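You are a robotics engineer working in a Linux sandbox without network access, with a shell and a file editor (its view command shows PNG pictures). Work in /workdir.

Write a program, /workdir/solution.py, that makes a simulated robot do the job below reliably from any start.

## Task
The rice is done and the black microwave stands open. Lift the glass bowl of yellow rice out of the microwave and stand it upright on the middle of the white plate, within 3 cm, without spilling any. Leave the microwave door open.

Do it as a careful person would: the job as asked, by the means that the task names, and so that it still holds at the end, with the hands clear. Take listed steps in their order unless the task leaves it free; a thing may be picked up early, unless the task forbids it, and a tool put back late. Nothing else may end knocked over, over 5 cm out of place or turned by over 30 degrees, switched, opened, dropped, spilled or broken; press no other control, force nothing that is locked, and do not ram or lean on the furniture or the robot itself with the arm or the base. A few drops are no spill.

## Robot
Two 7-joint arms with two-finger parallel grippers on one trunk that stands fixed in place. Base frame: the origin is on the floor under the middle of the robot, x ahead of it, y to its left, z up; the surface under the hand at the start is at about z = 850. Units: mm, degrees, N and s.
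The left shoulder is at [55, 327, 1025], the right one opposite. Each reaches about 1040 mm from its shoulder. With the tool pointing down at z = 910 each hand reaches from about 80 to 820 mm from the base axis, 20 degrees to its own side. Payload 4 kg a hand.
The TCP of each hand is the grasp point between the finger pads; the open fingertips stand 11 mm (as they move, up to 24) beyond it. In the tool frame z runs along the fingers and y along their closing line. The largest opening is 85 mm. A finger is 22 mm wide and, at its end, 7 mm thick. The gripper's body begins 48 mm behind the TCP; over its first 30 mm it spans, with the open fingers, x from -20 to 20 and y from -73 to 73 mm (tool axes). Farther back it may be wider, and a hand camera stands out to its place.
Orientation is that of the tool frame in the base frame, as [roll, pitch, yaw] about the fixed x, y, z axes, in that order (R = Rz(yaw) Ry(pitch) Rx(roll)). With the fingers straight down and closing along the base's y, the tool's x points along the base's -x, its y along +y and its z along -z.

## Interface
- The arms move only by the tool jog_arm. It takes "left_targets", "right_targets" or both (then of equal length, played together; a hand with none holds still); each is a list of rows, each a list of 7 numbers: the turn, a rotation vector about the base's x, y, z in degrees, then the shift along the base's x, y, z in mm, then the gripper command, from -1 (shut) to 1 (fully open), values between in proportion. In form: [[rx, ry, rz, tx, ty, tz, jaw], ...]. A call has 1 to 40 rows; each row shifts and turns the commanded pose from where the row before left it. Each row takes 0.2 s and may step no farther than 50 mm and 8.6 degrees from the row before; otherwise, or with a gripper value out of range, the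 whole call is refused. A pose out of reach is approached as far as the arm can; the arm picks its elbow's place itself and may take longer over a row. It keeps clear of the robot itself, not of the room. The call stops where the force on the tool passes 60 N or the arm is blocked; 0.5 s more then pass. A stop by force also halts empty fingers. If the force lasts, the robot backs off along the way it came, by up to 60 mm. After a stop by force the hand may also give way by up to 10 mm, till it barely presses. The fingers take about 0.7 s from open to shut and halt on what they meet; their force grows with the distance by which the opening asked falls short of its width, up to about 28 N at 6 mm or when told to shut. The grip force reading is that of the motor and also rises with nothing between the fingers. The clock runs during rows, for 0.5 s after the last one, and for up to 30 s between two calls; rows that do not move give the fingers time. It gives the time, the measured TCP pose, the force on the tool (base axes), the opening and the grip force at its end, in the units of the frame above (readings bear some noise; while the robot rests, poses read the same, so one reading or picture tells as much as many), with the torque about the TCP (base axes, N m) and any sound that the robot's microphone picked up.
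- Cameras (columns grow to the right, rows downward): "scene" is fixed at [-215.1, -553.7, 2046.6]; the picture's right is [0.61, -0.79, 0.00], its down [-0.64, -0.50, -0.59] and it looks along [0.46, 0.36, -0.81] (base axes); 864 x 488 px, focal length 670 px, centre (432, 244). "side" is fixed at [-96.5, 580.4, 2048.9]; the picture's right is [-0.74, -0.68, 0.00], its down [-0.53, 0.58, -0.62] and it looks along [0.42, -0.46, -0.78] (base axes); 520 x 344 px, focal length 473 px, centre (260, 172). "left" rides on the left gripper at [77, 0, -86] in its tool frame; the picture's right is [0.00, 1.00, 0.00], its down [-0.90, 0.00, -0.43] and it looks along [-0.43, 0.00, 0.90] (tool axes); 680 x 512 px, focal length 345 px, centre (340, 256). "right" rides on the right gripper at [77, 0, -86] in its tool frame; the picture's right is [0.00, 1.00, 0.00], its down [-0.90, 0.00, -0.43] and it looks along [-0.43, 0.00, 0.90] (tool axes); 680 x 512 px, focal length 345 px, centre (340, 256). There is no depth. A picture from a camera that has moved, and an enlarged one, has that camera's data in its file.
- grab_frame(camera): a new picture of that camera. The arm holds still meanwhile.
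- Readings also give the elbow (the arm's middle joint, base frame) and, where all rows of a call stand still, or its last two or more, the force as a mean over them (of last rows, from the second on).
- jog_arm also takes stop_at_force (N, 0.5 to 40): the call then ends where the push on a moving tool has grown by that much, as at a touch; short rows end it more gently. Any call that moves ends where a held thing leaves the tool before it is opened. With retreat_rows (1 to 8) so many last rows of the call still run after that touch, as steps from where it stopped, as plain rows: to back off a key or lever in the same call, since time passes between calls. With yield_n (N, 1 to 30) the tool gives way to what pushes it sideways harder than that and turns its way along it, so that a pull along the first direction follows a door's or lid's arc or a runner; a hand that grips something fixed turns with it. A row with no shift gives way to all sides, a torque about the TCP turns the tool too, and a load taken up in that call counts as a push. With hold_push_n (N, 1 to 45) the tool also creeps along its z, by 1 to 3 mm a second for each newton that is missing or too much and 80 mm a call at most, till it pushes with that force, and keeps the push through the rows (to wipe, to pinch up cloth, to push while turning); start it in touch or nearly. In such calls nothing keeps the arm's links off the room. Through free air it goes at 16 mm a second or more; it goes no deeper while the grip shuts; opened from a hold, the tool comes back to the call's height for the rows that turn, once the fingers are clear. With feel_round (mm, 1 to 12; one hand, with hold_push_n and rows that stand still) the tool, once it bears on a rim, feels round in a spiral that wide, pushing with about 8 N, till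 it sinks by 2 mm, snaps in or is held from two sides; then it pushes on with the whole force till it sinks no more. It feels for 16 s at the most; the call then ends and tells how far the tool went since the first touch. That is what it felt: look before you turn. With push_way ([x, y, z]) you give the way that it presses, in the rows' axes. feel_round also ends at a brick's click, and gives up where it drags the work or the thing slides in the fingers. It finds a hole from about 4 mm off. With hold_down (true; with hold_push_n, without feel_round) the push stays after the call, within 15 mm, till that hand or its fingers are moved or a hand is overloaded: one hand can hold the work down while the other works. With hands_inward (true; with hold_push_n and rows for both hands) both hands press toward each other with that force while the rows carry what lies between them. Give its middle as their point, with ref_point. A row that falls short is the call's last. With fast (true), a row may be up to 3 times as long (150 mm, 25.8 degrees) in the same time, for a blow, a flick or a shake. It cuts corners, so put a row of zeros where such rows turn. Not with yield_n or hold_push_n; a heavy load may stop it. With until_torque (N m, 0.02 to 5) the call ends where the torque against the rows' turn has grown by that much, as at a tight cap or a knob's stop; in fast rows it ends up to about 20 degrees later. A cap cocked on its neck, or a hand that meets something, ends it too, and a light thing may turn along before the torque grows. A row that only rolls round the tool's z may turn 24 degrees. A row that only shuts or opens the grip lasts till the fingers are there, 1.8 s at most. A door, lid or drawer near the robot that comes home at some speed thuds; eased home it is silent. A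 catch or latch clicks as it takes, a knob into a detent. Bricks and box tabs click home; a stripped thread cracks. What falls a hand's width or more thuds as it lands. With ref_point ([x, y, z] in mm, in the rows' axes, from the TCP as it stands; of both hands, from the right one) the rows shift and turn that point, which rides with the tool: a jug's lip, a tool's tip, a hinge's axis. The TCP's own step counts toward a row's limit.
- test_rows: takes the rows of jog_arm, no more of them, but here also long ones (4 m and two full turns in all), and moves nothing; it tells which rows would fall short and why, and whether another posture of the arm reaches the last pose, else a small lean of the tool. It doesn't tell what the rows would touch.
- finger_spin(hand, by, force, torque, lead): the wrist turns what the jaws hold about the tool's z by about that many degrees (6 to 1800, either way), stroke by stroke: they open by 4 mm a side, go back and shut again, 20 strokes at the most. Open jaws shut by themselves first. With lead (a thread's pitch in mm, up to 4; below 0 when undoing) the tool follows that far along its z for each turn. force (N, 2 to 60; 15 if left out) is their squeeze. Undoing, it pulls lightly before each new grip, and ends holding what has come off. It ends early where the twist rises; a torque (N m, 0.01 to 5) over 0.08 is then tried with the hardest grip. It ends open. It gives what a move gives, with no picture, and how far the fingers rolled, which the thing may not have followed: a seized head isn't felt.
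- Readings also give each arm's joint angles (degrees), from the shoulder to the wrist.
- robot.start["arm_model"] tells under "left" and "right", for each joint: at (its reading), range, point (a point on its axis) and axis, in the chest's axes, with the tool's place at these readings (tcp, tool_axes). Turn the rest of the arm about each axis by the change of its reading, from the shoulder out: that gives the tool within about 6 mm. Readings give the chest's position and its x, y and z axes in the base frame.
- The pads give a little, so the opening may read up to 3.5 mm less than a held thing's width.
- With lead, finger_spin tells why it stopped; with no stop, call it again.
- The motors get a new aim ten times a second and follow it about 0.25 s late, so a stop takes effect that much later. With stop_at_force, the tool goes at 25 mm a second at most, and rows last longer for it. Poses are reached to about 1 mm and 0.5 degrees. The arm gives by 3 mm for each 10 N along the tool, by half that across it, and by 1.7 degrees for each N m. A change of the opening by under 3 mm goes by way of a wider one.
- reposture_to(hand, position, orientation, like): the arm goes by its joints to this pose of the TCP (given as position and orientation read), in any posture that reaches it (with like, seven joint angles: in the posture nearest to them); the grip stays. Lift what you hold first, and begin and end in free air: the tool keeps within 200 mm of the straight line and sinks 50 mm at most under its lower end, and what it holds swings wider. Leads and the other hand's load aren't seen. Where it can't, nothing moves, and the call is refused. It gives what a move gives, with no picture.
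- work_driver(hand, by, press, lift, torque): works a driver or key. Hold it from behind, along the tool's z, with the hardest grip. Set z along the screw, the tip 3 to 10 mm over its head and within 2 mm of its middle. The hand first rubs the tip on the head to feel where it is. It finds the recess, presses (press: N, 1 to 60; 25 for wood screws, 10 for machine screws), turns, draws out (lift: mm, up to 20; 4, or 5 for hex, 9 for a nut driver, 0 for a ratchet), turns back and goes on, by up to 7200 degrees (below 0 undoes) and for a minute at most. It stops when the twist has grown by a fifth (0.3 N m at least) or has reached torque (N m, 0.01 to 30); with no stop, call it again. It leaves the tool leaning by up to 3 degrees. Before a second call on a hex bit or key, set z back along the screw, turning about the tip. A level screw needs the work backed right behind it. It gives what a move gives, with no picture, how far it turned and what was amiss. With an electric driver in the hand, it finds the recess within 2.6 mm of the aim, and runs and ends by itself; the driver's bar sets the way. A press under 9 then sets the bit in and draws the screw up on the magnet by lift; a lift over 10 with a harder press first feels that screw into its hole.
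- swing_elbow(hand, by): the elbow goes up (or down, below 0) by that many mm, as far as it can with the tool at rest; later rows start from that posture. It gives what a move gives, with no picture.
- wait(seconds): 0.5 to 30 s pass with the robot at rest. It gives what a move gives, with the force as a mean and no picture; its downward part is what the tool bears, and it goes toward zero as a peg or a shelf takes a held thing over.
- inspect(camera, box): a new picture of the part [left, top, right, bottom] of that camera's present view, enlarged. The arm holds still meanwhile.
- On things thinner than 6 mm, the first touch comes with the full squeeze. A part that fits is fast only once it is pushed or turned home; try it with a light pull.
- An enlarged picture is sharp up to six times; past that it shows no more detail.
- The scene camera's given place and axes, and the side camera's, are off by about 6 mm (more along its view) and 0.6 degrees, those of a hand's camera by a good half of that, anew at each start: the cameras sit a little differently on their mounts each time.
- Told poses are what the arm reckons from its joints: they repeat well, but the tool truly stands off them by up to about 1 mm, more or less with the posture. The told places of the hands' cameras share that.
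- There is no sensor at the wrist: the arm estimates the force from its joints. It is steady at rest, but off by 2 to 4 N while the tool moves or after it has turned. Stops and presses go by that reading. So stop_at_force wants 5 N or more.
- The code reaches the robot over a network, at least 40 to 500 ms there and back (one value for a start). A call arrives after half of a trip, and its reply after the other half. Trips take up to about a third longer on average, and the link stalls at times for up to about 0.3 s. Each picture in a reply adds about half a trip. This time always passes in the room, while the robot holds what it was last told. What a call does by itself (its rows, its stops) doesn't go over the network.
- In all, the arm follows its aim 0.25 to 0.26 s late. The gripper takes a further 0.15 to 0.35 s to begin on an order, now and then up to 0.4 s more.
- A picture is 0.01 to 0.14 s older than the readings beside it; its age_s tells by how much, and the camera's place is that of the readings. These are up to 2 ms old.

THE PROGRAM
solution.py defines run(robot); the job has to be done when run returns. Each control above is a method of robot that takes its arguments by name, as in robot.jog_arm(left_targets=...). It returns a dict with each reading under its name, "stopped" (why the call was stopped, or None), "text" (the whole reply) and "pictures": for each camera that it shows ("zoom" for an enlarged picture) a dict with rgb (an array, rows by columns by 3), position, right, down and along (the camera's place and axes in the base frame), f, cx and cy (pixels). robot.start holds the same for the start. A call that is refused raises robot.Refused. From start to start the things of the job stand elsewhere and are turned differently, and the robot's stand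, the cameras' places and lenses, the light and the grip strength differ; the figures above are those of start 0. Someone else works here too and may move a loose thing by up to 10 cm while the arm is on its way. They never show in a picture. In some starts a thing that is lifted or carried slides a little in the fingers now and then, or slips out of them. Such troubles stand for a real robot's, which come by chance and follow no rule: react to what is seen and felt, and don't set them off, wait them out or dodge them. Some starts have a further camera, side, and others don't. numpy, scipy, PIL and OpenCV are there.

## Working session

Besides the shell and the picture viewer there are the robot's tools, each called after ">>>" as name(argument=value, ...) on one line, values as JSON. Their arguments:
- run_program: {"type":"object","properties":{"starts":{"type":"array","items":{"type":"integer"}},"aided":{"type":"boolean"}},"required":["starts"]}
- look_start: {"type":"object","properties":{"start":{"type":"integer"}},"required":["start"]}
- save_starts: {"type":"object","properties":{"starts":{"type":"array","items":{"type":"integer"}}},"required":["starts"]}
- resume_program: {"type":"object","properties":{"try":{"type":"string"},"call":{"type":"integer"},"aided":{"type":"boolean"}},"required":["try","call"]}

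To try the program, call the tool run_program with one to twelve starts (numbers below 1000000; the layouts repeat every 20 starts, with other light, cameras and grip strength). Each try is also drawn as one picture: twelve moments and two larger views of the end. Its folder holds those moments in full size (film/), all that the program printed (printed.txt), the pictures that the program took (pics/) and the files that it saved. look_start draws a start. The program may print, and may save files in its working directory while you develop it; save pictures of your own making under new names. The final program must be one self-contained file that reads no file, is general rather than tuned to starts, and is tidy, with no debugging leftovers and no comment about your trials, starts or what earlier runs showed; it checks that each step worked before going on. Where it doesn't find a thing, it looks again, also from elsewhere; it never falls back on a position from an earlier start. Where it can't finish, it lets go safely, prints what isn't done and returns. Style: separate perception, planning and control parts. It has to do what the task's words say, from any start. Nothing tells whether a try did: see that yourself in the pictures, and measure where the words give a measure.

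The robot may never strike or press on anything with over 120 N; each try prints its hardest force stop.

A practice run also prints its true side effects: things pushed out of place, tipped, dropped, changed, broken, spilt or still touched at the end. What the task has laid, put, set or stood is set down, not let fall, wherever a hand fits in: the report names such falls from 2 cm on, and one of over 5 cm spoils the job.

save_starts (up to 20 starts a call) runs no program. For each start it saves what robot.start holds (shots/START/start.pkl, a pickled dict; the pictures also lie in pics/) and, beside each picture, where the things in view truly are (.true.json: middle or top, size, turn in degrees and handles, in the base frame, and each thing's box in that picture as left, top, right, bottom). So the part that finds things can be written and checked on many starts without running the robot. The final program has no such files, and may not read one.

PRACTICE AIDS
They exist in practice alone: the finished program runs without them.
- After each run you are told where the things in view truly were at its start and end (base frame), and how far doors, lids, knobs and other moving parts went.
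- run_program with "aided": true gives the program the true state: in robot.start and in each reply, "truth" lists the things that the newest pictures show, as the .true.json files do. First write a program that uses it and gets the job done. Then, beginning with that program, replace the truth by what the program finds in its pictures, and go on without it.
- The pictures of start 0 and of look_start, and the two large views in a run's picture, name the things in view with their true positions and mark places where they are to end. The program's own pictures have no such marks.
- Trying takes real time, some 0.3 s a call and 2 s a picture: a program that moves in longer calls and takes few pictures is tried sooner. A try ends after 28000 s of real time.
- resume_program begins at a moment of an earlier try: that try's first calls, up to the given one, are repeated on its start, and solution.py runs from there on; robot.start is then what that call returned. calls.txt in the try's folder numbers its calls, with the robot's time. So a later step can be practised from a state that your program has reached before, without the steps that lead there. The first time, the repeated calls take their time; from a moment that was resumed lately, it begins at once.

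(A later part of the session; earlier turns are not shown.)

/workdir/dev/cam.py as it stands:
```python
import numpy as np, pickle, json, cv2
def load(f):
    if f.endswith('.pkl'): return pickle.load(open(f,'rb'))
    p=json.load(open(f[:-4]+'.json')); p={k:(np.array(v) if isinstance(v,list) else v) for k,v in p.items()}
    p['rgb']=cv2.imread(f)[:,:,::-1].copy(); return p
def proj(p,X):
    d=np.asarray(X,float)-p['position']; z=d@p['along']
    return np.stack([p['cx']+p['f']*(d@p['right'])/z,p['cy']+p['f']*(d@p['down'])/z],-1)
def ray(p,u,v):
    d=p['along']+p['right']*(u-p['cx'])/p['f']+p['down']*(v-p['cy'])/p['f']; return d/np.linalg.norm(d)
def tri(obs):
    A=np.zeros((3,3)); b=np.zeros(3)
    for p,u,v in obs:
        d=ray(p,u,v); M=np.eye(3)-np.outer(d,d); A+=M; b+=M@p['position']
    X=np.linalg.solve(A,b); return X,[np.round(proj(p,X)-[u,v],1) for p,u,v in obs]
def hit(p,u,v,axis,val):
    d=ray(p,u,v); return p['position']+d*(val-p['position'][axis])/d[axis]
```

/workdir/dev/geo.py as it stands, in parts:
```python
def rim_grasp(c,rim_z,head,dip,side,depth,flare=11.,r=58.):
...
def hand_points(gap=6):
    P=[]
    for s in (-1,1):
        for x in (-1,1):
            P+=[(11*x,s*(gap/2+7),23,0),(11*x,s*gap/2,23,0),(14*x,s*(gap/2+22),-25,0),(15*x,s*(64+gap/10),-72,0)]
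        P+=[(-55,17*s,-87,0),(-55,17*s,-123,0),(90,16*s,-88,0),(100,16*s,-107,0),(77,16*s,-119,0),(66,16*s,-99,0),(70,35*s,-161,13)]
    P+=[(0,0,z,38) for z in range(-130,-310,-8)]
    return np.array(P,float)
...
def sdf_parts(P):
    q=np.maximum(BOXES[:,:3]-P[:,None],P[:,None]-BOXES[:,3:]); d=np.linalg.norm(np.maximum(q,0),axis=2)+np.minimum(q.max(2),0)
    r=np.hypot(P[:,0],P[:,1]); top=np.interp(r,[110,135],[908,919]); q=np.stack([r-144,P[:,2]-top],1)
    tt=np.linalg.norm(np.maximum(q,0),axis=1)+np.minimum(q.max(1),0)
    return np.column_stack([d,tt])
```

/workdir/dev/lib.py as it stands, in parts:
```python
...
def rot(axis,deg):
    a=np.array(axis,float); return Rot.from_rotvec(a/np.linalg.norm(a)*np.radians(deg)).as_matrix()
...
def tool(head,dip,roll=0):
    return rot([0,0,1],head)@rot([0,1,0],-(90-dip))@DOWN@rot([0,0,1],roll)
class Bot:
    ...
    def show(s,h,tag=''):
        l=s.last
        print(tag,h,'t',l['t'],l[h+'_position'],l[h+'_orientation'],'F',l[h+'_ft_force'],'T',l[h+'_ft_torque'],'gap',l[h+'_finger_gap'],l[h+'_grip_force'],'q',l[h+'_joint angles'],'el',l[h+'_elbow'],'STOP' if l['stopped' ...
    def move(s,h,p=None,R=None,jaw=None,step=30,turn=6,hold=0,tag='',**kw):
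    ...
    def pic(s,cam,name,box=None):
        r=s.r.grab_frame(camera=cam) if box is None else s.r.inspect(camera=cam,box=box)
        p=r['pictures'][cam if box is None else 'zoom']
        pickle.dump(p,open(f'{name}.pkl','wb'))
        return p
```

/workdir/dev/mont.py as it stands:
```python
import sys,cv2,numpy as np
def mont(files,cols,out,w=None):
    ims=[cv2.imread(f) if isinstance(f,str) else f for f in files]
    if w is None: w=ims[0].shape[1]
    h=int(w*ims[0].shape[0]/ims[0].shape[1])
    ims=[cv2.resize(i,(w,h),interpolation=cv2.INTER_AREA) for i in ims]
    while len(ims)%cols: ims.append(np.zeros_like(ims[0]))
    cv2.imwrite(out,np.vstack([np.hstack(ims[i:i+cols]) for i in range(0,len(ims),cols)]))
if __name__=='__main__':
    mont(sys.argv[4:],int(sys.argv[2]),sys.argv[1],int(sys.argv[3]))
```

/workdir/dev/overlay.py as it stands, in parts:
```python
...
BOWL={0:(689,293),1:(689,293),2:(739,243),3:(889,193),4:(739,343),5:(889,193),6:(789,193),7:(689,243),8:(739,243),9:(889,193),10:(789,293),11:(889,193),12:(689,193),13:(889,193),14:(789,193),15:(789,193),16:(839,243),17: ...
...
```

View /workdir/dev/m1.png

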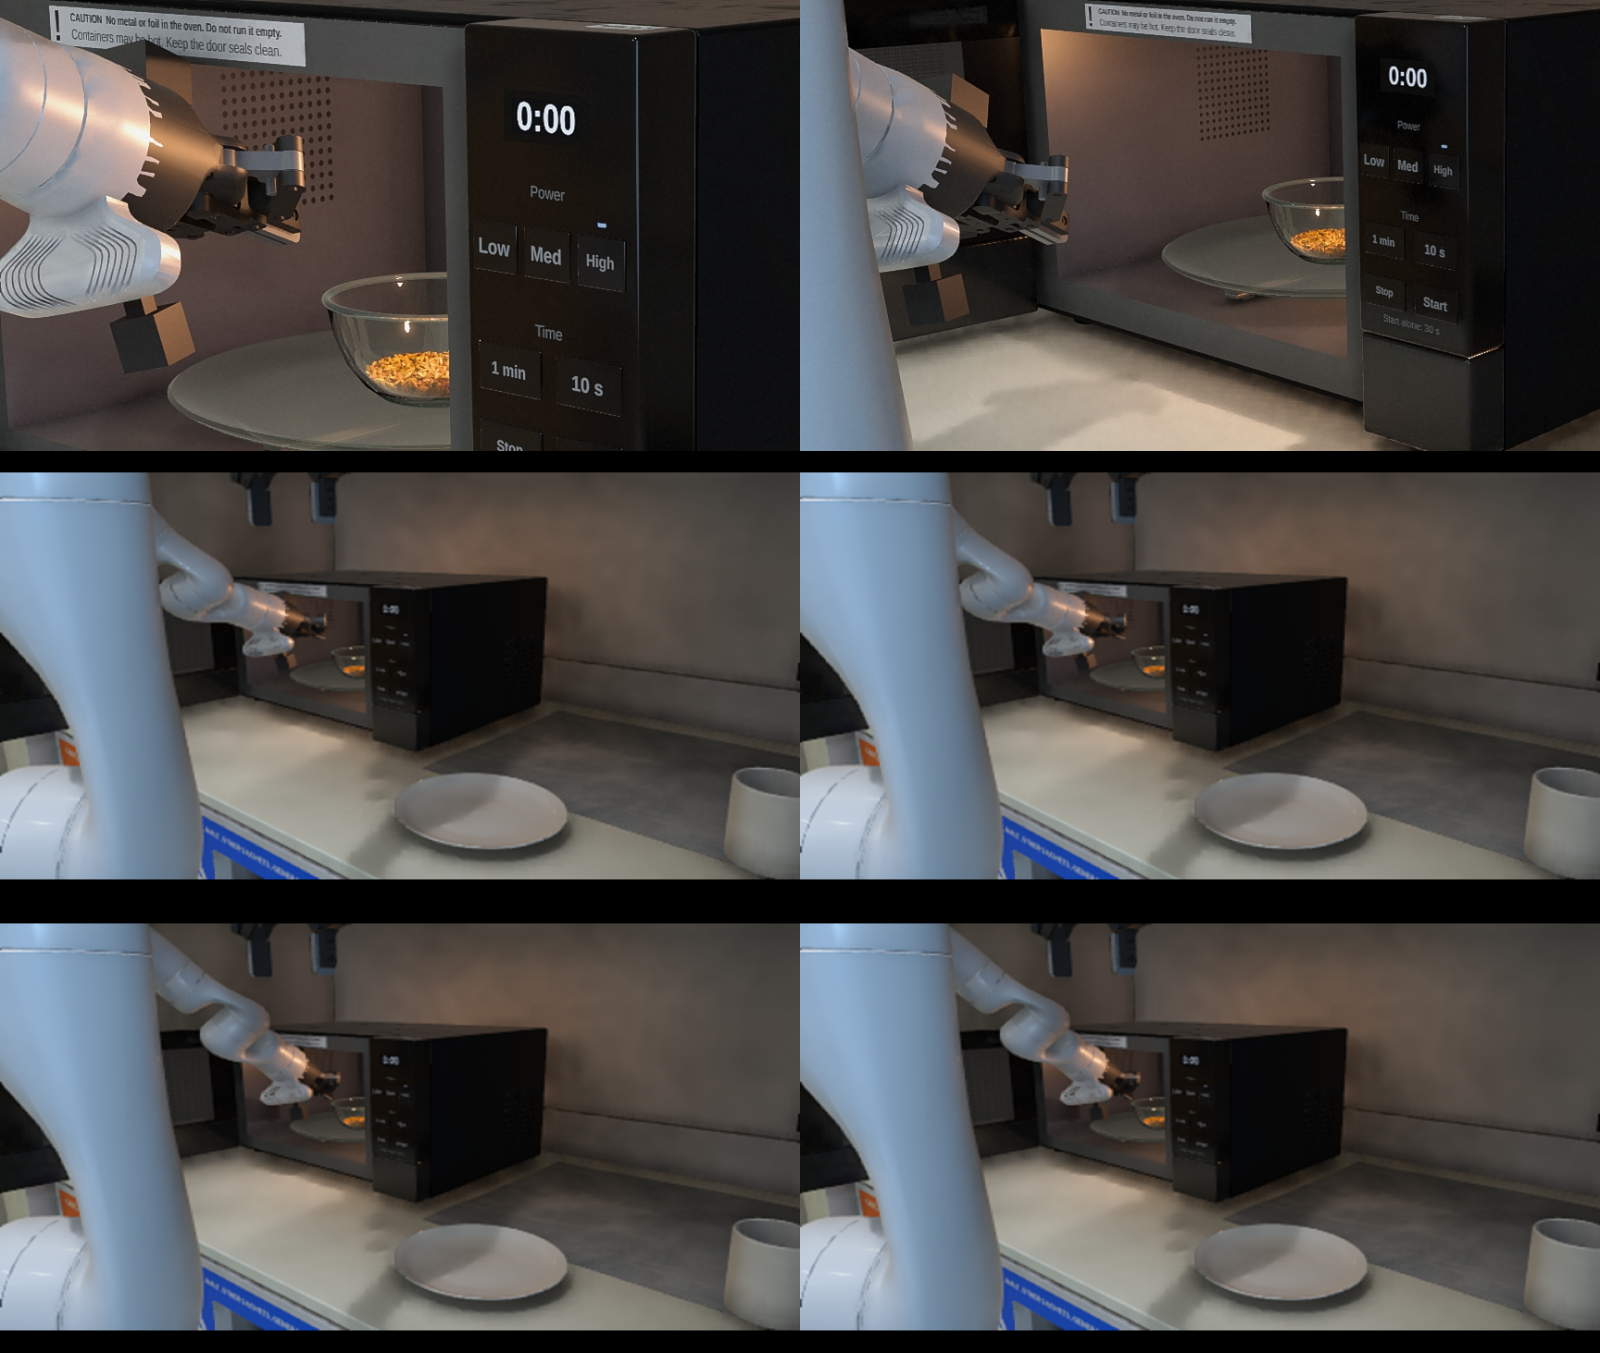

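```bash
cd /workdir; cat dev/lib.py dev/geo.py > solution.py; cat >> solution.py <<'E'
def thing(r,n):
    for t in r['truth']:
        if t['name']==n and 'centre' in t: return t
def plan(c):
    p,R=rim_grasp(c,965,20,28.5,1,18)
    fw=np.array([np.cos(np.radians(20)),np.sin(np.radians(20)),0]); lf=np.array([-fw[1],fw[0],0]); up=np.array([0,0,1.])
    Ra=rot(lf,-8.5)@R
    inn=[(p-260*fw+22*up,Ra),(p-45*fw+22*up,Ra),(p-20*fw+14*up,rot(lf,-5)@R),(p,R)]
    out=[(p+7*up,R),(p+9*up-55*fw,R),(p+24*up-100*fw,R),(p+24*up-260*fw,R)]
    return inn,out
def run(robot):
    b=Bot(robot)
    c=np.array(thing(robot.start,'glass rice bowl')['centre'])
    def chk(n):
        r=robot.grab_frame(camera='left'); pickle.dump(r['pictures']['left'],open(n+'.pkl','wb')); print(n,thing(r,'glass rice bowl'))
    b.move('left',[400,193,1150],tool(10,70))
    inn,out=plan(c)
    b.move('left',*inn[0],jaw=-0.15); chk('p0')
    for k in inn[1:]:
        if b.move('left',*k,step=10,turn=2,stop_at_force=10)['stopped']: return
    chk('p2'); b.pic('scene','s2z',[300,130,460,260])
    b.move('left',jaw=-0.6,hold=3)
    b.move('left',jaw=-1,hold=5); chk('p3')
    b.pic('scene','s3z',[300,130,460,260])
    for i,k in enumerate(out):
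        if b.move('left',*k,step=6,hold=3,stop_at_force=12)['stopped']: return
        chk(f'o{i}')
    b.pic('scene','s6z',[200,130,460,330])
    b.last=robot.wait(seconds=10); b.show('left'); chk('p7')
E
cat > dev/t2.py <<'E'
from kin import *
exec(open('solution.py').read())
inn,out=plan((0,0))
for path,gap in((inn,36),([inn[-1]]+out,6)):
  H=hand_points(gap)
  for (a,A),(b,B) in zip(path,path[1:]):
    m=[]
    for f in np.linspace(0,1,30):
        R=Rot.from_rotvec(Rot.from_matrix(B@A.T).as_rotvec()*f).as_matrix()@A; p=a+f*(b-a); P=p+H[:,:3]@R.T
        d=sdf_parts(P)-H[:,3:]; F=p+np.array([(11,s*(gap/2+e),z) for s in(-1,1) for e in (0,7) for z in range(-15,24,3)]+[(14,s*(gap/2+e),z) for s in (-1,1) for e in (0,10,20) for z in range(-60,-17,3)])@R.T
        rim=np.hypot(np.hypot(F[:,0],F[:,1])-59,np.maximum(F[:,2]-962,0))-3
        m.append([d[:,2].min(),d[:,-1].min(),d[:,1].min(),rim.min()])
    print(np.min(m,0))
E
python3 dev/t2.py
```

```text
[13.3 32.1 44.9 11.1]
[13.3 18.8 41.1 12.2]
[ 9.6 10.5 37.5  8.5]
[ 3.5 10.5 37.5 -2.8]
[ 3.5 17.5 44.5 -3. ]
[10.4 46.4 55.6  6. ]
[16.6 50.4 77.4 45.3]
```

>>> run_program(starts=[14], aided=true)

```text
start 14: the program ran to its end; ended at 52 s after 23 calls; force stops 0; side effects: rice bowl is still touched; picture: runs/005_start14/film.png
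truly, at the start (base frame, mm): glass rice bowl middle [789.0, 193.0, 937.0], turned -90.0 degrees; side plate top [492.0, -297.0, 856.0], turned 95.0 degrees; microwave high power button middle [595.0, -97.0, 1043.0], slid to -0.0 (shut 0.0, open 1.0); microwave medium power button middle [595.0, -69.0, 1043.0], slid to -0.0 (shut 0.0, open 1.0); microwave low power button middle [595.0, -41.0, 1043.0], slid to -0.0 (shut 0.0, open 1.0); microwave 10 s button middle [595.0, -90.0, 994.0], slid to -0.0 (shut 0.0, open 1.0); microwave door middle [413.0, 418.0, 997.0], turned to 95.0 degrees (shut 0.0, open 100.0); microwave 1 min button middle [595.0, -48.0, 994.0], slid to -0.0 (shut 0.0, open 1.0); microwave start button middle [595.0, -90.0, 961.0], slid to -0.0 (shut 0.0, open 1.0); microwave stop button middle [595.0, -48.0, 961.0], slid to -0.0 (shut 0.0, open 1.0); side plate middle [492.0, -297.0, 860.0], turned 95.0 degrees
truly, at the end (base frame, mm): glass rice bowl middle [549.0, 109.0, 950.0], turned -85.0 degrees; side plate top [492.0, -297.0, 856.0], turned 95.0 degrees; microwave low power button middle [595.0, -41.0, 1043.0], slid to -0.0 (shut 0.0, open 1.0); microwave 1 min button middle [595.0, -48.0, 994.0], slid to -0.0 (shut 0.0, open 1.0); microwave stop button middle [595.0, -48.0, 961.0], slid to -0.0 (shut 0.0, open 1.0); microwave medium power button middle [595.0, -69.0, 1043.0], slid to -0.0 (shut 0.0, open 1.0); microwave 10 s button middle [595.0, -90.0, 994.0], slid to -0.0 (shut 0.0, open 1.0); microwave start button middle [595.0, -90.0, 961.0], slid to -0.0 (shut 0.0, open 1.0); microwave high power button middle [595.0, -97.0, 1043.0], slid to -0.0 (shut 0.0, open 1.0); microwave door middle [413.0, 418.0, 997.0], turned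 to 95.0 degrees (shut 0.0, open 100.0); glass turntable middle [789.0, 193.0, 910.0], turned -90.0 degrees; turntable carrier middle [789.0, 193.0, 899.0], turned to -0.0 degrees (shut 0.0, open 90.0); microwave middle [781.0, 144.0, 990.0], turned -90.0 degrees; side plate middle [492.0, -297.0, 860.0], turned 95.0 degrees
truly, parts that move: microwave high power button slides from 0 (shut) to 1 (open) mm: -0 at the start, -0 to -0 on the way, -0 at the end; microwave medium power button slides from 0 (shut) to 1 (open) mm: -0 at the start, -0 to -0 on the way, -0 at the end; microwave low power button slides from 0 (shut) to 1 (open) mm: -0 at the start, -0 to -0 on the way, -0 at the end; microwave 10 s button slides from 0 (shut) to 1 (open) mm: -0 at the start, -0 to -0 on the way, -0 at the end; microwave door turns from 0 (shut) to 100 (open) degrees: 95 at the start, 95 to 95 on the way, 95 at the end; microwave 1 min button slides from 0 (shut) to 1 (open) mm: -0 at the start, -0 to -0 on the way, -0 at the end; microwave start button slides from 0 (shut) to 1 (open) mm: -0 at the start, -0 to -0 on the way, -0 at the end; microwave stop button slides from 0 (shut) to 1 (open) mm: -0 at the start, -0 to -0 on the way, -0 at the end
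9.0, 58.8, -135.9] F [-2.1, 0.4, -2.2] T [0.17, -0.25, -0.21] gap 36.8 0.1 q [23.8, 39.5, 3.1, 98.1, 104.5, 35.5, 35.1] el [307.0, 227.0, 1349.1]  
p2 {'name': 'glass rice bowl', 'centre': [789.0, 193.0, 937.0], 'size': [120.0, 120.0, 56.0], 'yaw': -90.0, 'tilt': 0, 'foot_top_z': [908.0, 965.0]}
 left t 20.0 [759.3, 243.6, 966.7] [-159.0, 58.8, -135.9] F [-2.4, -0.7, -2.8] T [0.29, -0.34, -0.1] gap 16.6 0.1 q [23.8, 39.5, 3.1, 98.2, 104.6, 35.5, 35.1] el [307.0, 227.0, 1349.1]  
 left t 22.3 [759.4, 243.4, 967.5] [-158.9, 58.7, -135.8] F [-2.2, -1.1, -0.3] T [0.15, -0.13, -0.12] gap 7.0 22.2 q [23.8, 39.4, 3.0, 98.2, 104.5, 35.4, 35.1] el [307.0, 227.0, 1350.0]  
p3 {'name': 'glass rice bowl', 'centre': [789.0, 194.0, 937.0], 'size': [120.0, 120.0, 56.0], 'yaw': -89.0, 'tilt': 0, 'foot_top_z': [908.0, 965.0]}
 left t 24.6 [760.0, 244.8, 974.2] [-158.0, 59.1, -134.6] F [1.7, -0.3, -0.3] T [-0.02, 0.21, 0.05] gap 6.7 23.1 q [23.9, 39.0, 3.1, 98.1, 104.1, 35.9, 35.3] el [304.0, 226.9, 1352.0]  
o0 {'name': 'glass rice bowl', 'centre': [792.0, 199.0, 939.0], 'size': [120.0, 120.0, 56.0], 'yaw': -87.0, 'tilt': 5, 'foot_top_z': [905.0, 972.0]}
 left t 28.4 [708.3, 223.8, 977.2] [-158.2, 59.2, -134.7] F [0.5, 1.2, -0.3] T [0.07, 0.3, -0.19] gap 6.7 23.3 q [28.1, 35.2, 1.7, 105.6, 103.9, 40.9, 31.3] el [277.0, 220.0, 1367.9]  
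o1 {'name': 'glass rice bowl', 'centre': [740.0, 179.0, 941.0], 'size': [120.0, 120.0, 56.0], 'yaw': -86.0, 'tilt': 6, 'foot_top_z': [907.0, 975.0]}
 left t 31.8 [666.0, 210.8, 991.4] [-158.5, 59.3, -135.5] F [1.4, 0.3, -3.4] T [0.08, -0.23, 0.05] gap 6.7 22.9 q [31.3, 30.8, 0.4, 111.1, 101.9, 44.0, 30.9] el [246.9, 223.0, 1386.0]  
o2 {'name': 'glass rice bowl', 'centre': [698.0, 166.0, 955.0], 'size': [120.0, 120.0, 56.0], 'yaw': -87.0, 'tilt': 6, 'foot_top_z': [921.0, 989.0]}
 left t 39.9 [514.4, 154.4, 991.9] [-157.8, 59.2, -134.9] F [-1.6, -0.7, -3.1] T [0.33, -0.21, -0.01] gap 5.8 21.8 q [48.5, 24.4, -6.2, 124.9, 89.2, 60.0, 22.8] el [178.8, 204.0, 1408.1]  
o3 {'name': 'glass rice bowl', 'centre': [549.0, 109.0, 950.0], 'size': [120.0, 120.0, 56.0], 'yaw': -85.0, 'tilt': 7, 'foot_top_z': [915.0, 986.0]}
 left t 51.2 [514.4, 154.4, 991.9] [-157.8, 59.2, -134.9] F [-1.4, 0.3, -3.3] T [0.25, -0.18, -0.16] gap 5.8 21.8 q [48.5, 24.4, -6.2, 124.9, 89.2, 60.0, 22.8] el [178.8, 204.0, 1408.1]  
p7 {'name': 'glass rice bowl', 'centre': [549.0, 109.0, 950.0], 'size': [120.0, 120.0, 56.0], 'yaw': -85.0, 'tilt': 7, 'foot_top_z': [914.0, 986.0]}
```

```bash
cd /workdir; d=$(ls -d runs/* | tail -1); cut -c1-260 $d/printed.txt; python3 - $d <<'E'
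import sys,glob,cv2; sys.path.insert(0,'dev')
from mont import mont
d=sys.argv[1]
z=[cv2.imread(f) for f in sorted(glob.glob(d+'/pics/*zoom.png'))]
l=[cv2.imread(f)[::-1,::-1].copy() for f in sorted(glob.glob(d+'/pics/*left.png'))[1:]]
mont((l[:3]+l[3:4]+l[-2:]+z),3,'dev/m1.png',660)
E
```

```text
 left t 1.4 [399.3, 193.3, 1149.7] [-179.9, 19.6, -170.2] F [-0.6, -2.5, -0.8] T [0.35, -0.25, 0.18] gap 85.1 0.1 q [31.8, -4.3, -0.8, 94.8, 13.4, 75.1, 135.8] el [35.9, 350.9, 1444.1]  
 left t 4.6 [516.2, 154.1, 990.0] [-148.4, 66.8, -125.7] F [0.1, 2.3, 1.2] T [-0.08, -0.24, -0.06] gap 36.8 0.1 q [51.9, 31.2, -6.1, 127.1, 95.0, 70.1, 10.8] el [198.0, 162.0, 1384.9]  
p0 {'name': 'glass rice bowl', 'centre': [789.0, 193.0, 937.0], 'size': [120.0, 120.0, 56.0], 'yaw': -90.0, 'tilt': 0, 'foot_top_z': [908.0, 965.0]}
 left t 14.1 [718.2, 229.9, 989.8] [-149.1, 66.3, -126.8] F [-1.6, -2.9, 1.3] T [-0.05, 0.07, 0.22] gap 36.8 0.1 q [28.9, 37.8, 2.4, 108.1, 115.7, 48.8, 19.0] el [289.1, 210.0, 1357.0]  
 left t 15.8 [741.7, 237.2, 982.6] [-153.3, 63.8, -130.9] F [1.2, 0.0, 0.0] T [-0.09, 0.01, 0.09] gap 36.8 0.1 q [26.4, 38.7, 2.8, 103.6, 113.3, 43.0, 24.3] el [298.0, 218.1, 1353.0]  
 left t 17.5 [759.5, 243.7, 966.5] [-159.0, 58.8, -135.9] F [-2.1, 0.4, -2.2] T [0.17, -0.25, -0.21] gap 36.8 0.1 q [23.8, 39.5, 3.1, 98.1, 104.5, 35.5, 35.1] el [307.0, 227.0, 1349.1]  
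p2 {'name': 'glass rice bowl', 'centre': [789.0, 193.0, 937.0], 'size': [120.0, 120.0, 56.0], 'yaw': -90.0, 'tilt': 0, 'foot_top_z': [908.0, 965.0]}
 left t 20.0 [759.3, 243.6, 966.7] [-159.0, 58.8, -135.9] F [-2.4, -0.7, -2.8] T [0.29, -0.34, -0.1] gap 16.6 0.1 q [23.8, 39.5, 3.1, 98.2, 104.6, 35.5, 35.1] el [307.0, 227.0, 1349.1]  
 left t 22.3 [759.4, 243.4, 967.5] [-158.9, 58.7, -135.8] F [-2.2, -1.1, -0.3] T [0.15, -0.13, -0.12] gap 7.0 22.2 q [23.8, 39.4, 3.0, 98.2, 104.5, 35.4, 35.1] el [307.0, 227.0, 1350.0]  
p3 {'name': 'glass rice bowl', 'centre': [789.0, 194.0, 937.0], 'size': [120.0, 120.0, 56.0], 'yaw': -89.0, 'tilt': 0, 'foot_top_z': [908.0, 965.0]}
 left t 24.6 [760.0, 244.8, 974.2] [-158.0, 59.1, -134.6] F [1.7, -0.3, -0.3] T [-0.02, 0.21, 0.05] gap 6.7 23.1 q [23.9, 39.0, 3.1, 98.1, 104.1, 35.9, 35.3] el [304.0, 226.9, 1352.0]  
o0 {'name': 'glass rice bowl', 'centre': [792.0, 199.0, 939.0], 'size': [120.0, 120.0, 56.0], 'yaw': -87.0, 'tilt': 5, 'foot_top_z': [905.0, 972.0]}
 left t 28.4 [708.3, 223.8, 977.2] [-158.2, 59.2, -134.7] F [0.5, 1.2, -0.3] T [0.07, 0.3, -0.19] gap 6.7 23.3 q [28.1, 35.2, 1.7, 105.6, 103.9, 40.9, 31.3] el [277.0, 220.0, 1367.9]  
o1 {'name': 'glass rice bowl', 'centre': [740.0, 179.0, 941.0], 'size': [120.0, 120.0, 56.0], 'yaw': -86.0, 'tilt': 6, 'foot_top_z': [907.0, 975.0]}
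 left t 31.8 [666.0, 210.8, 991.4] [-158.5, 59.3, -135.5] F [1.4, 0.3, -3.4] T [0.08, -0.23, 0.05] gap 6.7 22.9 q [31.3, 30.8, 0.4, 111.1, 101.9, 44.0, 30.9] el [246.9, 223.0, 1386.0]  
o2 {'name': 'glass rice bowl', 'centre': [698.0, 166.0, 955.0], 'size': [120.0, 120.0, 56.0], 'yaw': -87.0, 'tilt': 6, 'foot_top_z': [921.0, 989.0]}
 left t 39.9 [514.4, 154.4, 991.9] [-157.8, 59.2, -134.9] F [-1.6, -0.7, -3.1] T [0.33, -0.21, -0.01] gap 5.8 21.8 q [48.5, 24.4, -6.2, 124.9, 89.2, 60.0, 22.8] el [178.8, 204.0, 1408.1]  
o3 {'name': 'glass rice bowl', 'centre': [549.0, 109.0, 950.0], 'size': [120.0, 120.0, 56.0], 'yaw': -85.0, 'tilt': 7, 'foot_top_z': [915.0, 986.0]}
 left t 51.2 [514.4, 154.4, 991.9] [-157.8, 59.2, -134.9] F [-1.4, 0.3, -3.3] T [0.25, -0.18, -0.16] gap 5.8 21.8 q [48.5, 24.4, -6.2, 124.9, 89.2, 60.0, 22.8] el [178.8, 204.0, 1408.1]  
p7 {'name': 'glass rice bowl', 'centre': [549.0, 109.0, 950.0], 'size': [120.0, 120.0, 56.0], 'yaw': -85.0, 'tilt': 7, 'foot_top_z': [914.0, 986.0]}
```

View /workdir/dev/m1.png

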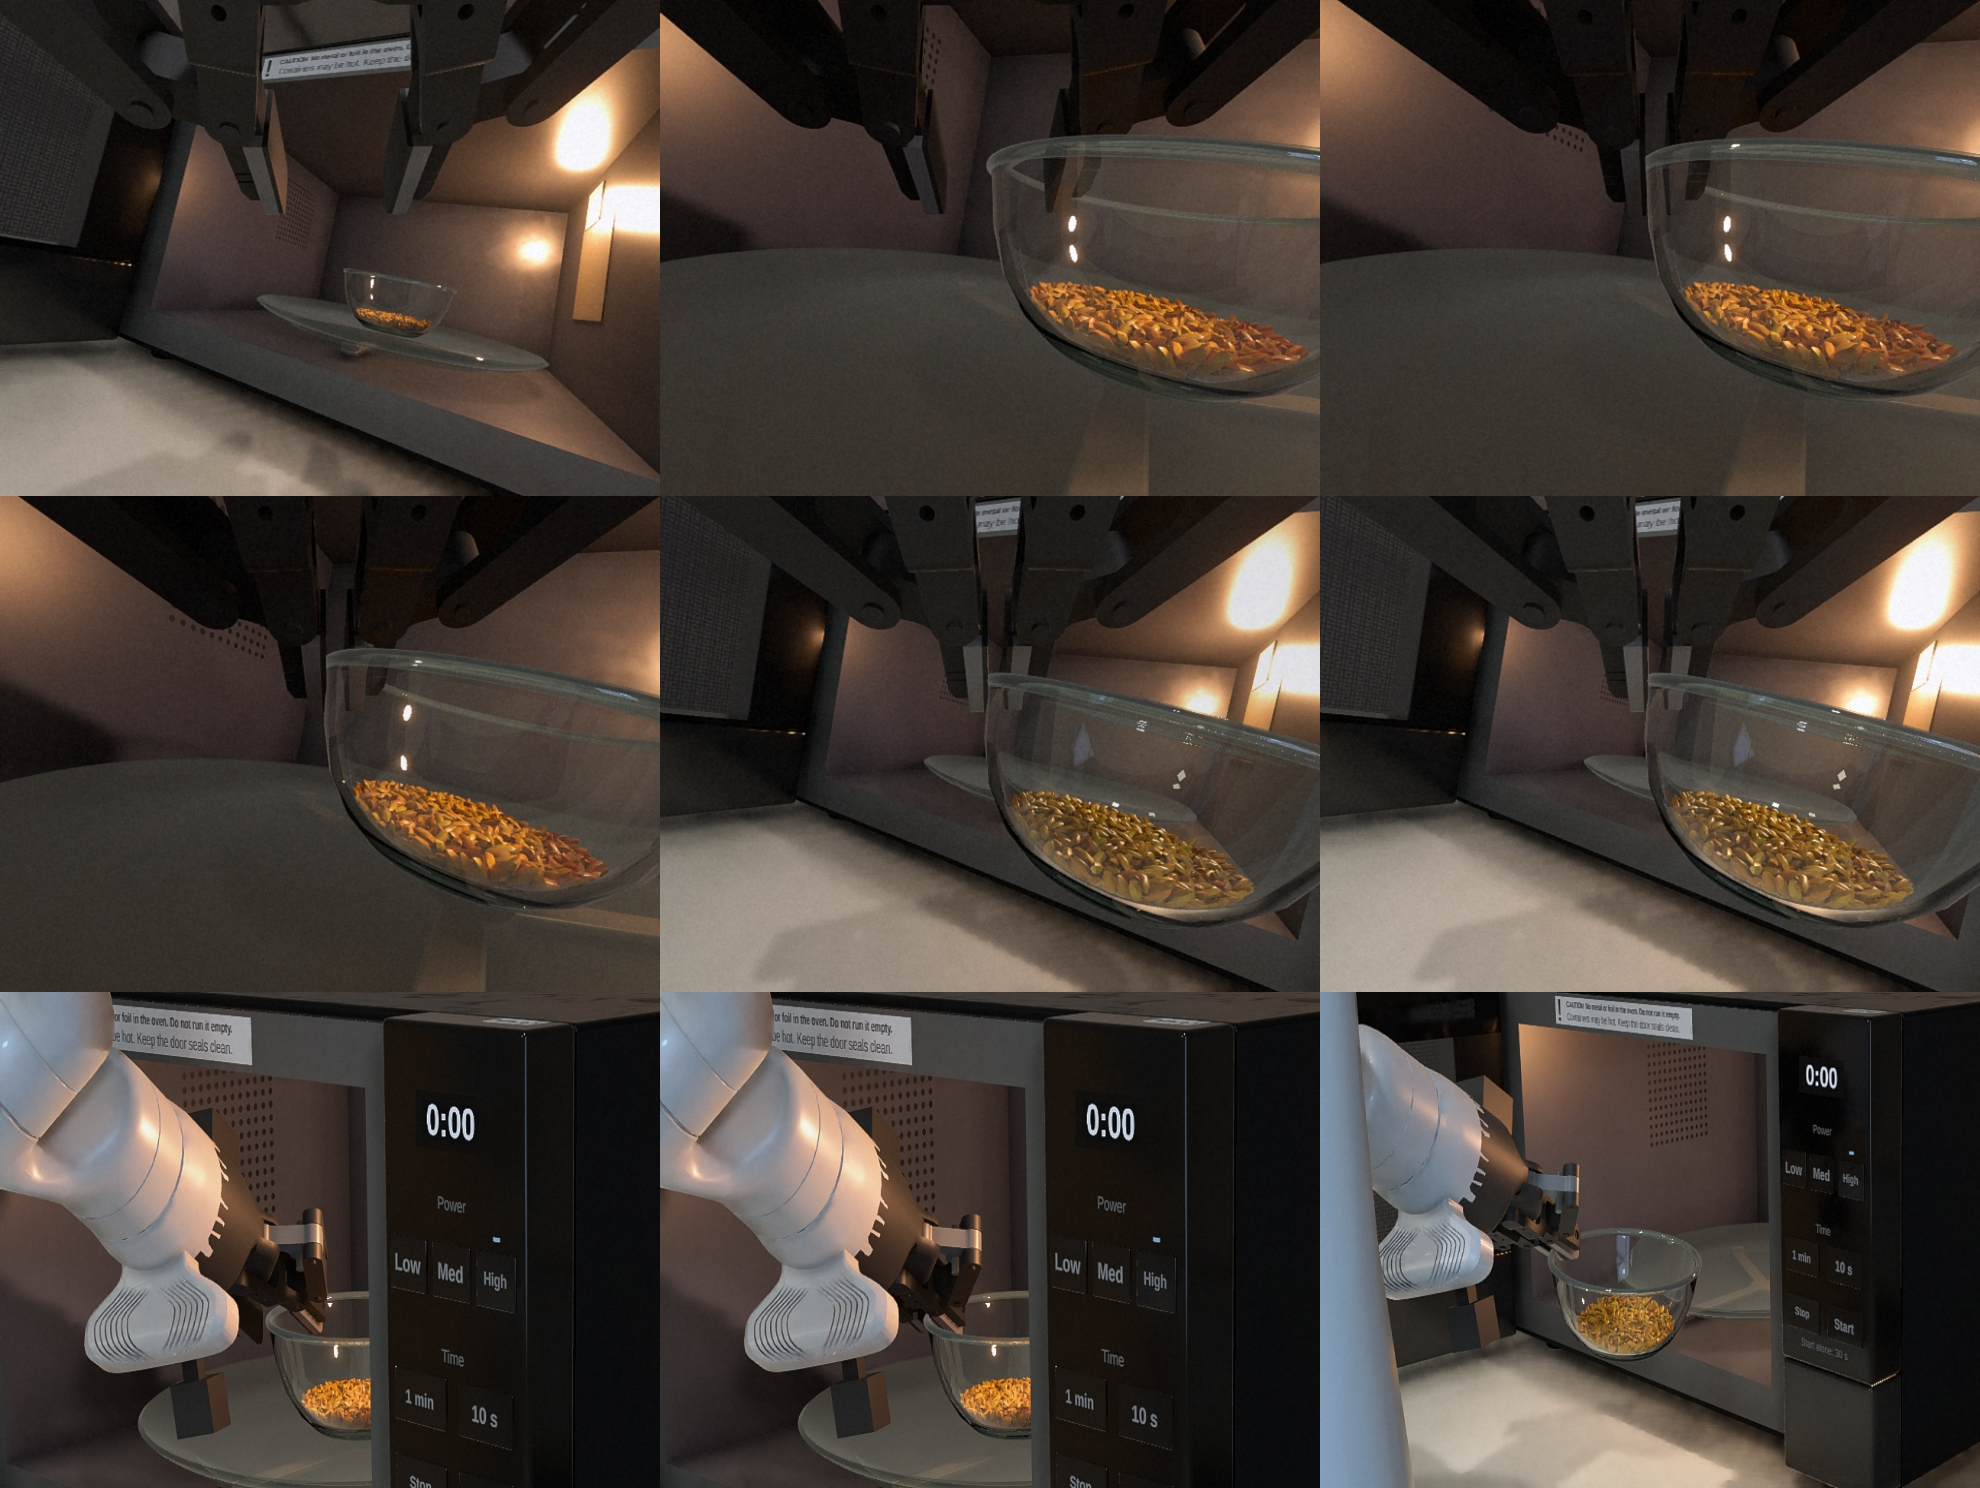

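```bash
cd /workdir; mkdir -p dev/src; cat > dev/src/a_head.py <<'E'
"""Take the glass bowl of rice out of the open microwave and stand it on the plate.

The bowl is wider than the gripper, so the left hand pinches its wall, one finger inside
and one outside. The right hand only serves as a camera that watches the plate.
Units: mm, degrees, N; base frame unless said otherwise.
"""
import itertools

import cv2
import numpy as np
from scipy import ndimage, optimize
from scipy.spatial.transform import Rotation

# ======================================================================================
# Sizes of the things, and small geometry helpers
# ======================================================================================

COUNTER_Z = 850.0
TURNTABLE_Z = 908.0
DOOR_TOP_Z = 1130.0

PLATE_RADIUS = 99.5
PLATE_RIM_Z = COUNTER_Z + 20
PLATE_WELL_Z = COUNTER_Z + 6

BOWL_HEIGHT = 57.0
BOWL_WALL_RADIUS = 58.0         # middle of the wall, at the rim
BOWL_LIP = (62.0, 54.5)         # radius and height of the rolled lip
BOWL_PROFILE = np.array([(32, 0), (39, 3), (46.5, 12), (52, 22), (56, 32), (58.5, 43),
                         (62, 54.5)])                       # outer radius, height
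RICE_HEIGHT = 11.0              # middle of the heap above the bowl's foot
RICE_RADIUS = 42.0

PAD_TIP, PAD_HALF_WIDTH, PAD_LENGTH = 23.0, 11.0, 38.0
FULL_GAP = 85.0

UP = np.array([0.0, 0.0, 1.0])
TOOL_DOWN = np.diag([-1.0, 1.0, -1.0])


def unit(v):
    return v / np.linalg.norm(v, axis=-1, keepdims=True)


def turn(axis, degrees):
    """Rotation matrix about a unit axis."""
    x, y, z = axis
    cross = np.array([[0, -z, y], [z, 0, -x], [-y, x, 0]])
    angle = np.radians(degrees)
    return np.eye(3) + np.sin(angle) * cross + (1 - np.cos(angle)) * cross @ cross


def turn_between(start, end):
    """Rotation vector, in degrees, from one orientation to another."""
    return Rotation.from_matrix(end @ start.T).as_rotvec(degrees=True)


def level(heading):
    """Horizontal unit vector with this heading."""
    return np.array([np.cos(np.radians(heading)), np.sin(np.radians(heading)), 0.0])


def bearing(v):
    return float(np.degrees(np.arctan2(v[1], v[0])))


def at_height(p, z):
    return np.array([p[0], p[1], z], float)


def flat_distance(a, b):
    return float(np.hypot(a[0] - b[0], a[1] - b[1]))


def pointing(heading, dip):
    """Tool orientation that points along a heading, dipped, with the camera underneath."""
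    return turn(UP, heading) @ turn((0, 1, 0), dip - 90) @ TOOL_DOWN


def between(start, end, step, step_turn):
    """Evenly spaced poses (position, orientation) after start, up to and with end."""
    shift, spin = end[0] - start[0], turn_between(start[1], end[1])
    count = int(np.ceil(max(np.linalg.norm(shift) / step, np.linalg.norm(spin) / step_turn, 1)))
    return [(start[0] + part * shift,
             Rotation.from_rotvec(part * spin, degrees=True).as_matrix() @ start[1])
            for part in np.arange(1, count + 1) / count]


class Frame:
    """A place on the floor plan with a heading; heights are those of the base frame."""

    def __init__(self, x, y, heading=0.0):
        self.origin = np.array([x, y, 0.0])
        self.heading = float(heading)
        self.axes = turn(UP, heading)

    def to_base(self, points):
        return np.asarray(points, float) @ self.axes.T + self.origin

    def from_base(self, points):
        return (np.asarray(points, float) - self.origin) @ self.axes

E
cat > dev/src/c_plan.py <<'E'

# ======================================================================================
# Planning: arm model, clearances, grasps and paths
# ======================================================================================

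class ArmModel:
    """Kinematics of one arm, and balls that cover its links and its hand."""

    def __init__(self, start, side):
        model = start["arm_model"][side]
        self.home = np.array(model["at"])
        self.limits = np.array(model["range"])
        self.points = np.array(model["point"]) + start["chest position"]
        self.axes = unit(np.array(model["axis"]))
        self.tool = (np.array(start[side + "_position"]),
                     Rotation.from_euler("xyz", start[side + "_orientation"], True).as_matrix())
        self.shoulder = at_height(self.points[0], self.points[1][2])

    def chain(self, joints):
        """Tool pose, and a point and the direction of each joint's axis."""
        rotation, shift, points, axes = np.eye(3), np.zeros(3), [], []
        for point, axis, angle in zip(self.points, self.axes, joints - self.home):
            points.append(rotation @ point + shift)
            axes.append(rotation @ axis)
            rotation = rotation @ turn(axis, angle)
            shift = points[-1] - rotation @ point
        pose = (rotation @ self.tool[0] + shift, rotation @ self.tool[1])
        return pose, np.array(points), np.array(axes)

    def pose(self, joints):
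        return self.chain(joints)[0]

    def solve(self, joints, target):
        """Joints for a pose by the least motion, as the controller finds them; None if none."""
        lever = 300.0
        for _ in range(40):
            (position, rotation), points, axes = self.chain(joints)
            error = np.r_[(target[0] - position) / lever,
                          np.radians(turn_between(rotation, target[1]))]
            if np.abs(error).max() < 1e-3:
                return joints
            jacobian = np.vstack([np.cross(axes, position - points).T / lever, axes.T])
            step = jacobian.T @ np.linalg.solve(jacobian @ jacobian.T + 1e-4 * np.eye(6), error)
            joints = joints + np.degrees(step * min(1.0, 0.3 / np.abs(step).max()))
        return None

    def follow(self, joints, path):
        """Postures along a path of poses; None if a part of it is out of reach."""
        postures, last = [], self.pose(joints)
        for pose in path:
            for target in between(last, pose, 20, 5):
                joints = self.solve(joints, target)
                if joints is None:
                    return None
                postures.append(joints)
            last = pose
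        return postures

    def joint_margin(self, postures):
        postures = np.asarray(postures)
        return float(min((postures - self.limits[:, 0]).min(), (self.limits[:, 1] - postures).min()))

    def balls(self, joints, gap):
        """Rows of x, y, z, radius for the upper arm, the forearm and the hand."""
        pose, points, _ = self.chain(joints)
        links = [np.c_[np.linspace(points[1], points[3], 9)[1:], np.full(8, 58.0)],
                 np.c_[np.linspace(points[3], points[5], 8)[1:], np.full(7, 50.0)]]
        return np.vstack(links + [place(hand_balls(gap), pose)])


def place(balls, pose):
    return np.c_[balls[:, :3] @ pose[1].T + pose[0], balls[:, 3]]


def hand_balls(gap):
    """Rows of x, y, z, radius in the tool frame that mark the outline of the hand."""
    half = [(-55, 17, -87, 0), (-55, 17, -123, 0),                          # connector box
            (90, 16, -88, 0), (100, 16, -107, 0), (77, 16, -119, 0),        # hand camera
            (70, 35, -161, 13)]                                             # wrist sensor
    for x in (-1, 1):
        half += [(PAD_HALF_WIDTH * x, gap / 2 + 7, PAD_TIP, 0),
                 (14 * x, gap / 2 + 22, -25, 0), (15 * x, 64 + gap / 10, -72, 0)]
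    half = np.array(half, float)
    wrist = [(0, 0, z, 38) for z in range(-130, -310, -10)]
    return np.vstack([half, half * (1, -1, 1, 1), wrist])


def bowl_balls():
    """Outline of the bowl, from the middle of its foot."""
    return np.array([(*(radius * level(heading)[:2]), height, 0)
                     for radius, height in BOWL_PROFILE[[0, 2, 4, 6]]
                     for heading in range(0, 360, 20)])


def box_distance(points, boxes):
    """Signed distance of each point from the nearest of the boxes (low and high corner)."""
    outside = np.maximum(boxes[:, :3] - points[:, None], points[:, None] - boxes[:, 3:])
    signed = np.linalg.norm(np.maximum(outside, 0), axis=2) + np.minimum(outside.max(axis=2), 0)
    return signed.min(axis=1)


def ball_clearance(balls, others):
    gaps = np.linalg.norm(balls[:, None, :3] - others[:, :3], axis=2)
    return float((gaps - balls[:, 3:] - others[:, 3]).min())


class Kitchen:
    """The microwave and the alcove round it, measured from the middle of the turntable."""

    MOUTH_X, BACK_X, HALF_WIDTH, SILL_Z, CEILING_Z = -161.0, 155.0, 170.0, 891.0, 1099.0
    PANEL_X, PANEL_LEFT_Y, PANEL_RIGHT_Y, HINGE_Y = -198.0, -214.0, -307.0, 198.0
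    EDGE_X, RIGHT_WALL_Y, LEFT_WALL_Y = -480.0, -980.0, 368.0
    TURNTABLE_RADIUS, TURNTABLE_LIP_Z = 144.0, 919.0
    LANE_X = -300.0             # the free strip of counter in front of the microwave
    BOXES = np.array([
        (EDGE_X, RIGHT_WALL_Y, 0, 200, LEFT_WALL_Y, COUNTER_Z),
        (MOUTH_X, PANEL_RIGHT_Y, COUNTER_Z, 177, 210, SILL_Z),
        (MOUTH_X, PANEL_RIGHT_Y, CEILING_Z, 177, 210, DOOR_TOP_Z),
        (MOUTH_X, HALF_WIDTH, COUNTER_Z, 177, 210, DOOR_TOP_Z),
        (MOUTH_X, PANEL_RIGHT_Y, COUNTER_Z, 177, -HALF_WIDTH, DOOR_TOP_Z),
        (BACK_X, PANEL_RIGHT_Y, COUNTER_Z, 177, 210, DOOR_TOP_Z),
        (PANEL_X, PANEL_RIGHT_Y, COUNTER_Z, MOUTH_X, PANEL_LEFT_Y, DOOR_TOP_Z),
        (-598, HINGE_Y, COUNTER_Z, MOUTH_X, 300, DOOR_TOP_Z),               # open door
        (-374, RIGHT_WALL_Y, 1450, 200, LEFT_WALL_Y, 2400),                 # wall cupboards
        (-515, LEFT_WALL_Y, 0, 200, 530, 2400),
        (-515, -1200, 0, 200, RIGHT_WALL_Y, 2400)])
    MAST = np.array([(-90.0, -40, 700, -5, 40, 1600), (-70, -75, 1435, 55, 75, 1570)])

    def __init__(self, frame):
        self.frame = frame

    def clearance(self, balls):
        points = self.frame.from_base(balls[:, :3])
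        radius = np.hypot(points[:, 0], points[:, 1])
        top = np.interp(radius, (110, 135), (TURNTABLE_Z, self.TURNTABLE_LIP_Z))
        beyond = np.c_[radius - self.TURNTABLE_RADIUS, points[:, 2] - top]
        turntable = np.linalg.norm(np.maximum(beyond, 0), axis=1) + np.minimum(beyond.max(axis=1), 0)
        nearest = np.min([turntable, box_distance(points, self.BOXES),
                          box_distance(balls[:, :3], self.MAST)], axis=0)
        return float((nearest - balls[:, 3]).min())

    def inside(self, point):
        """Whether a point lies in the microwave's cavity, seen from above."""
        x, y, _ = self.frame.from_base(point)
        return self.MOUTH_X < x < self.BACK_X and abs(y) < self.HALF_WIDTH

E
cat > dev/t3.py <<'E'
import pickle,sys
exec(open('dev/src/a_head.py').read()); exec(open('dev/src/c_plan.py').read())
np.set_printoptions(precision=0,suppress=True,linewidth=200)
from overlay import BOWL
def start(s): return pickle.load(open(f'shots/{s}/start.pkl','rb'))
st=start(14); L=ArmModel(st,'left'); Rr=ArmModel(st,'right')
for tgt in [((330,170,1060),20,50),((360,170,1080),25,55),((380,160,1100),20,55)]:
    q=L.follow(np.array([51.5,13.6,4.1,114.4,77.3,55.7,48.9]),[(np.array(tgt[0],float),pointing(*tgt[1:]))]); print(tgt,q[-1],L.chain(q[-1])[1][[3,5]].ravel())
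for tgt in [((290,-400,1090),15,80),((300,-420,1090),25,75),((280,-440,1100),30,75),((300,-440,1100),35,70)]:
    q=Rr.follow(Rr.home,[(np.array(tgt[0],float),pointing(*tgt[1:]))]); print(tgt,q[-1],Rr.chain(q[-1])[1][[3,5]].ravel())
for s in range(20):
    st=start(s); K=Kitchen(Frame(*BOWL[s])); L=ArmModel(st,'left'); Rr=ArmModel(st,'right')
    print(s,round(K.clearance(L.balls(L.home,85))),round(K.clearance(Rr.balls(Rr.home,85))),round(ball_clearance(L.balls(L.home,85),Rr.balls(Rr.home,85))))
E
python3 dev/t3.py
```

```text
((330, 170, 1060), 20, 50) [ 61.  -5.  -8. 122.  43.  68.  72.] [  48.  364. 1444.  143.  102. 1297.]
((360, 170, 1080), 25, 55) [ 55.  -3.  -3. 113.  37.  70.  83.] [  53.  350. 1445.  199.   95. 1334.]
((380, 160, 1100), 20, 55) [ 54.  -3.  -2. 110.  37.  68.  91.] [  50.  352. 1445.  213.   99. 1354.]
((290, -400, 1090), 15, 80) [ 28. -22.  33. 113.   9.  77. 197.] [ -76. -410. 1415.  238. -414. 1395.]
((300, -420, 1090), 25, 75) [ 31. -25.  41. 113.   8.  74. 212.] [ -86. -427. 1408.  227. -454. 1389.]
((280, -440, 1100), 30, 75) [ 34. -29.  45. 111.  11.  78. 218.] [-102. -448. 1395.  210. -480. 1399.]
((300, -440, 1100), 35, 70) [ 37. -30.  50. 111.   8.  75. 226.] [ -99. -459. 1393.  213. -501. 1391.]
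0 83 36 201
1 83 51 384
2 -7 66 526
3 43 127 213
4 -27 -14 343
5 32 130 196
6 19 14 139
7 33 51 400
8 1 -16 390
9 47 45 231
10 20 11 407
11 54 82 545
12 40 40 182
13 42 42 204
14 14 41 183
15 6 50 173
16 14 -4 509
17 33 13 411
18 12 16 140
19 38 76 535
```

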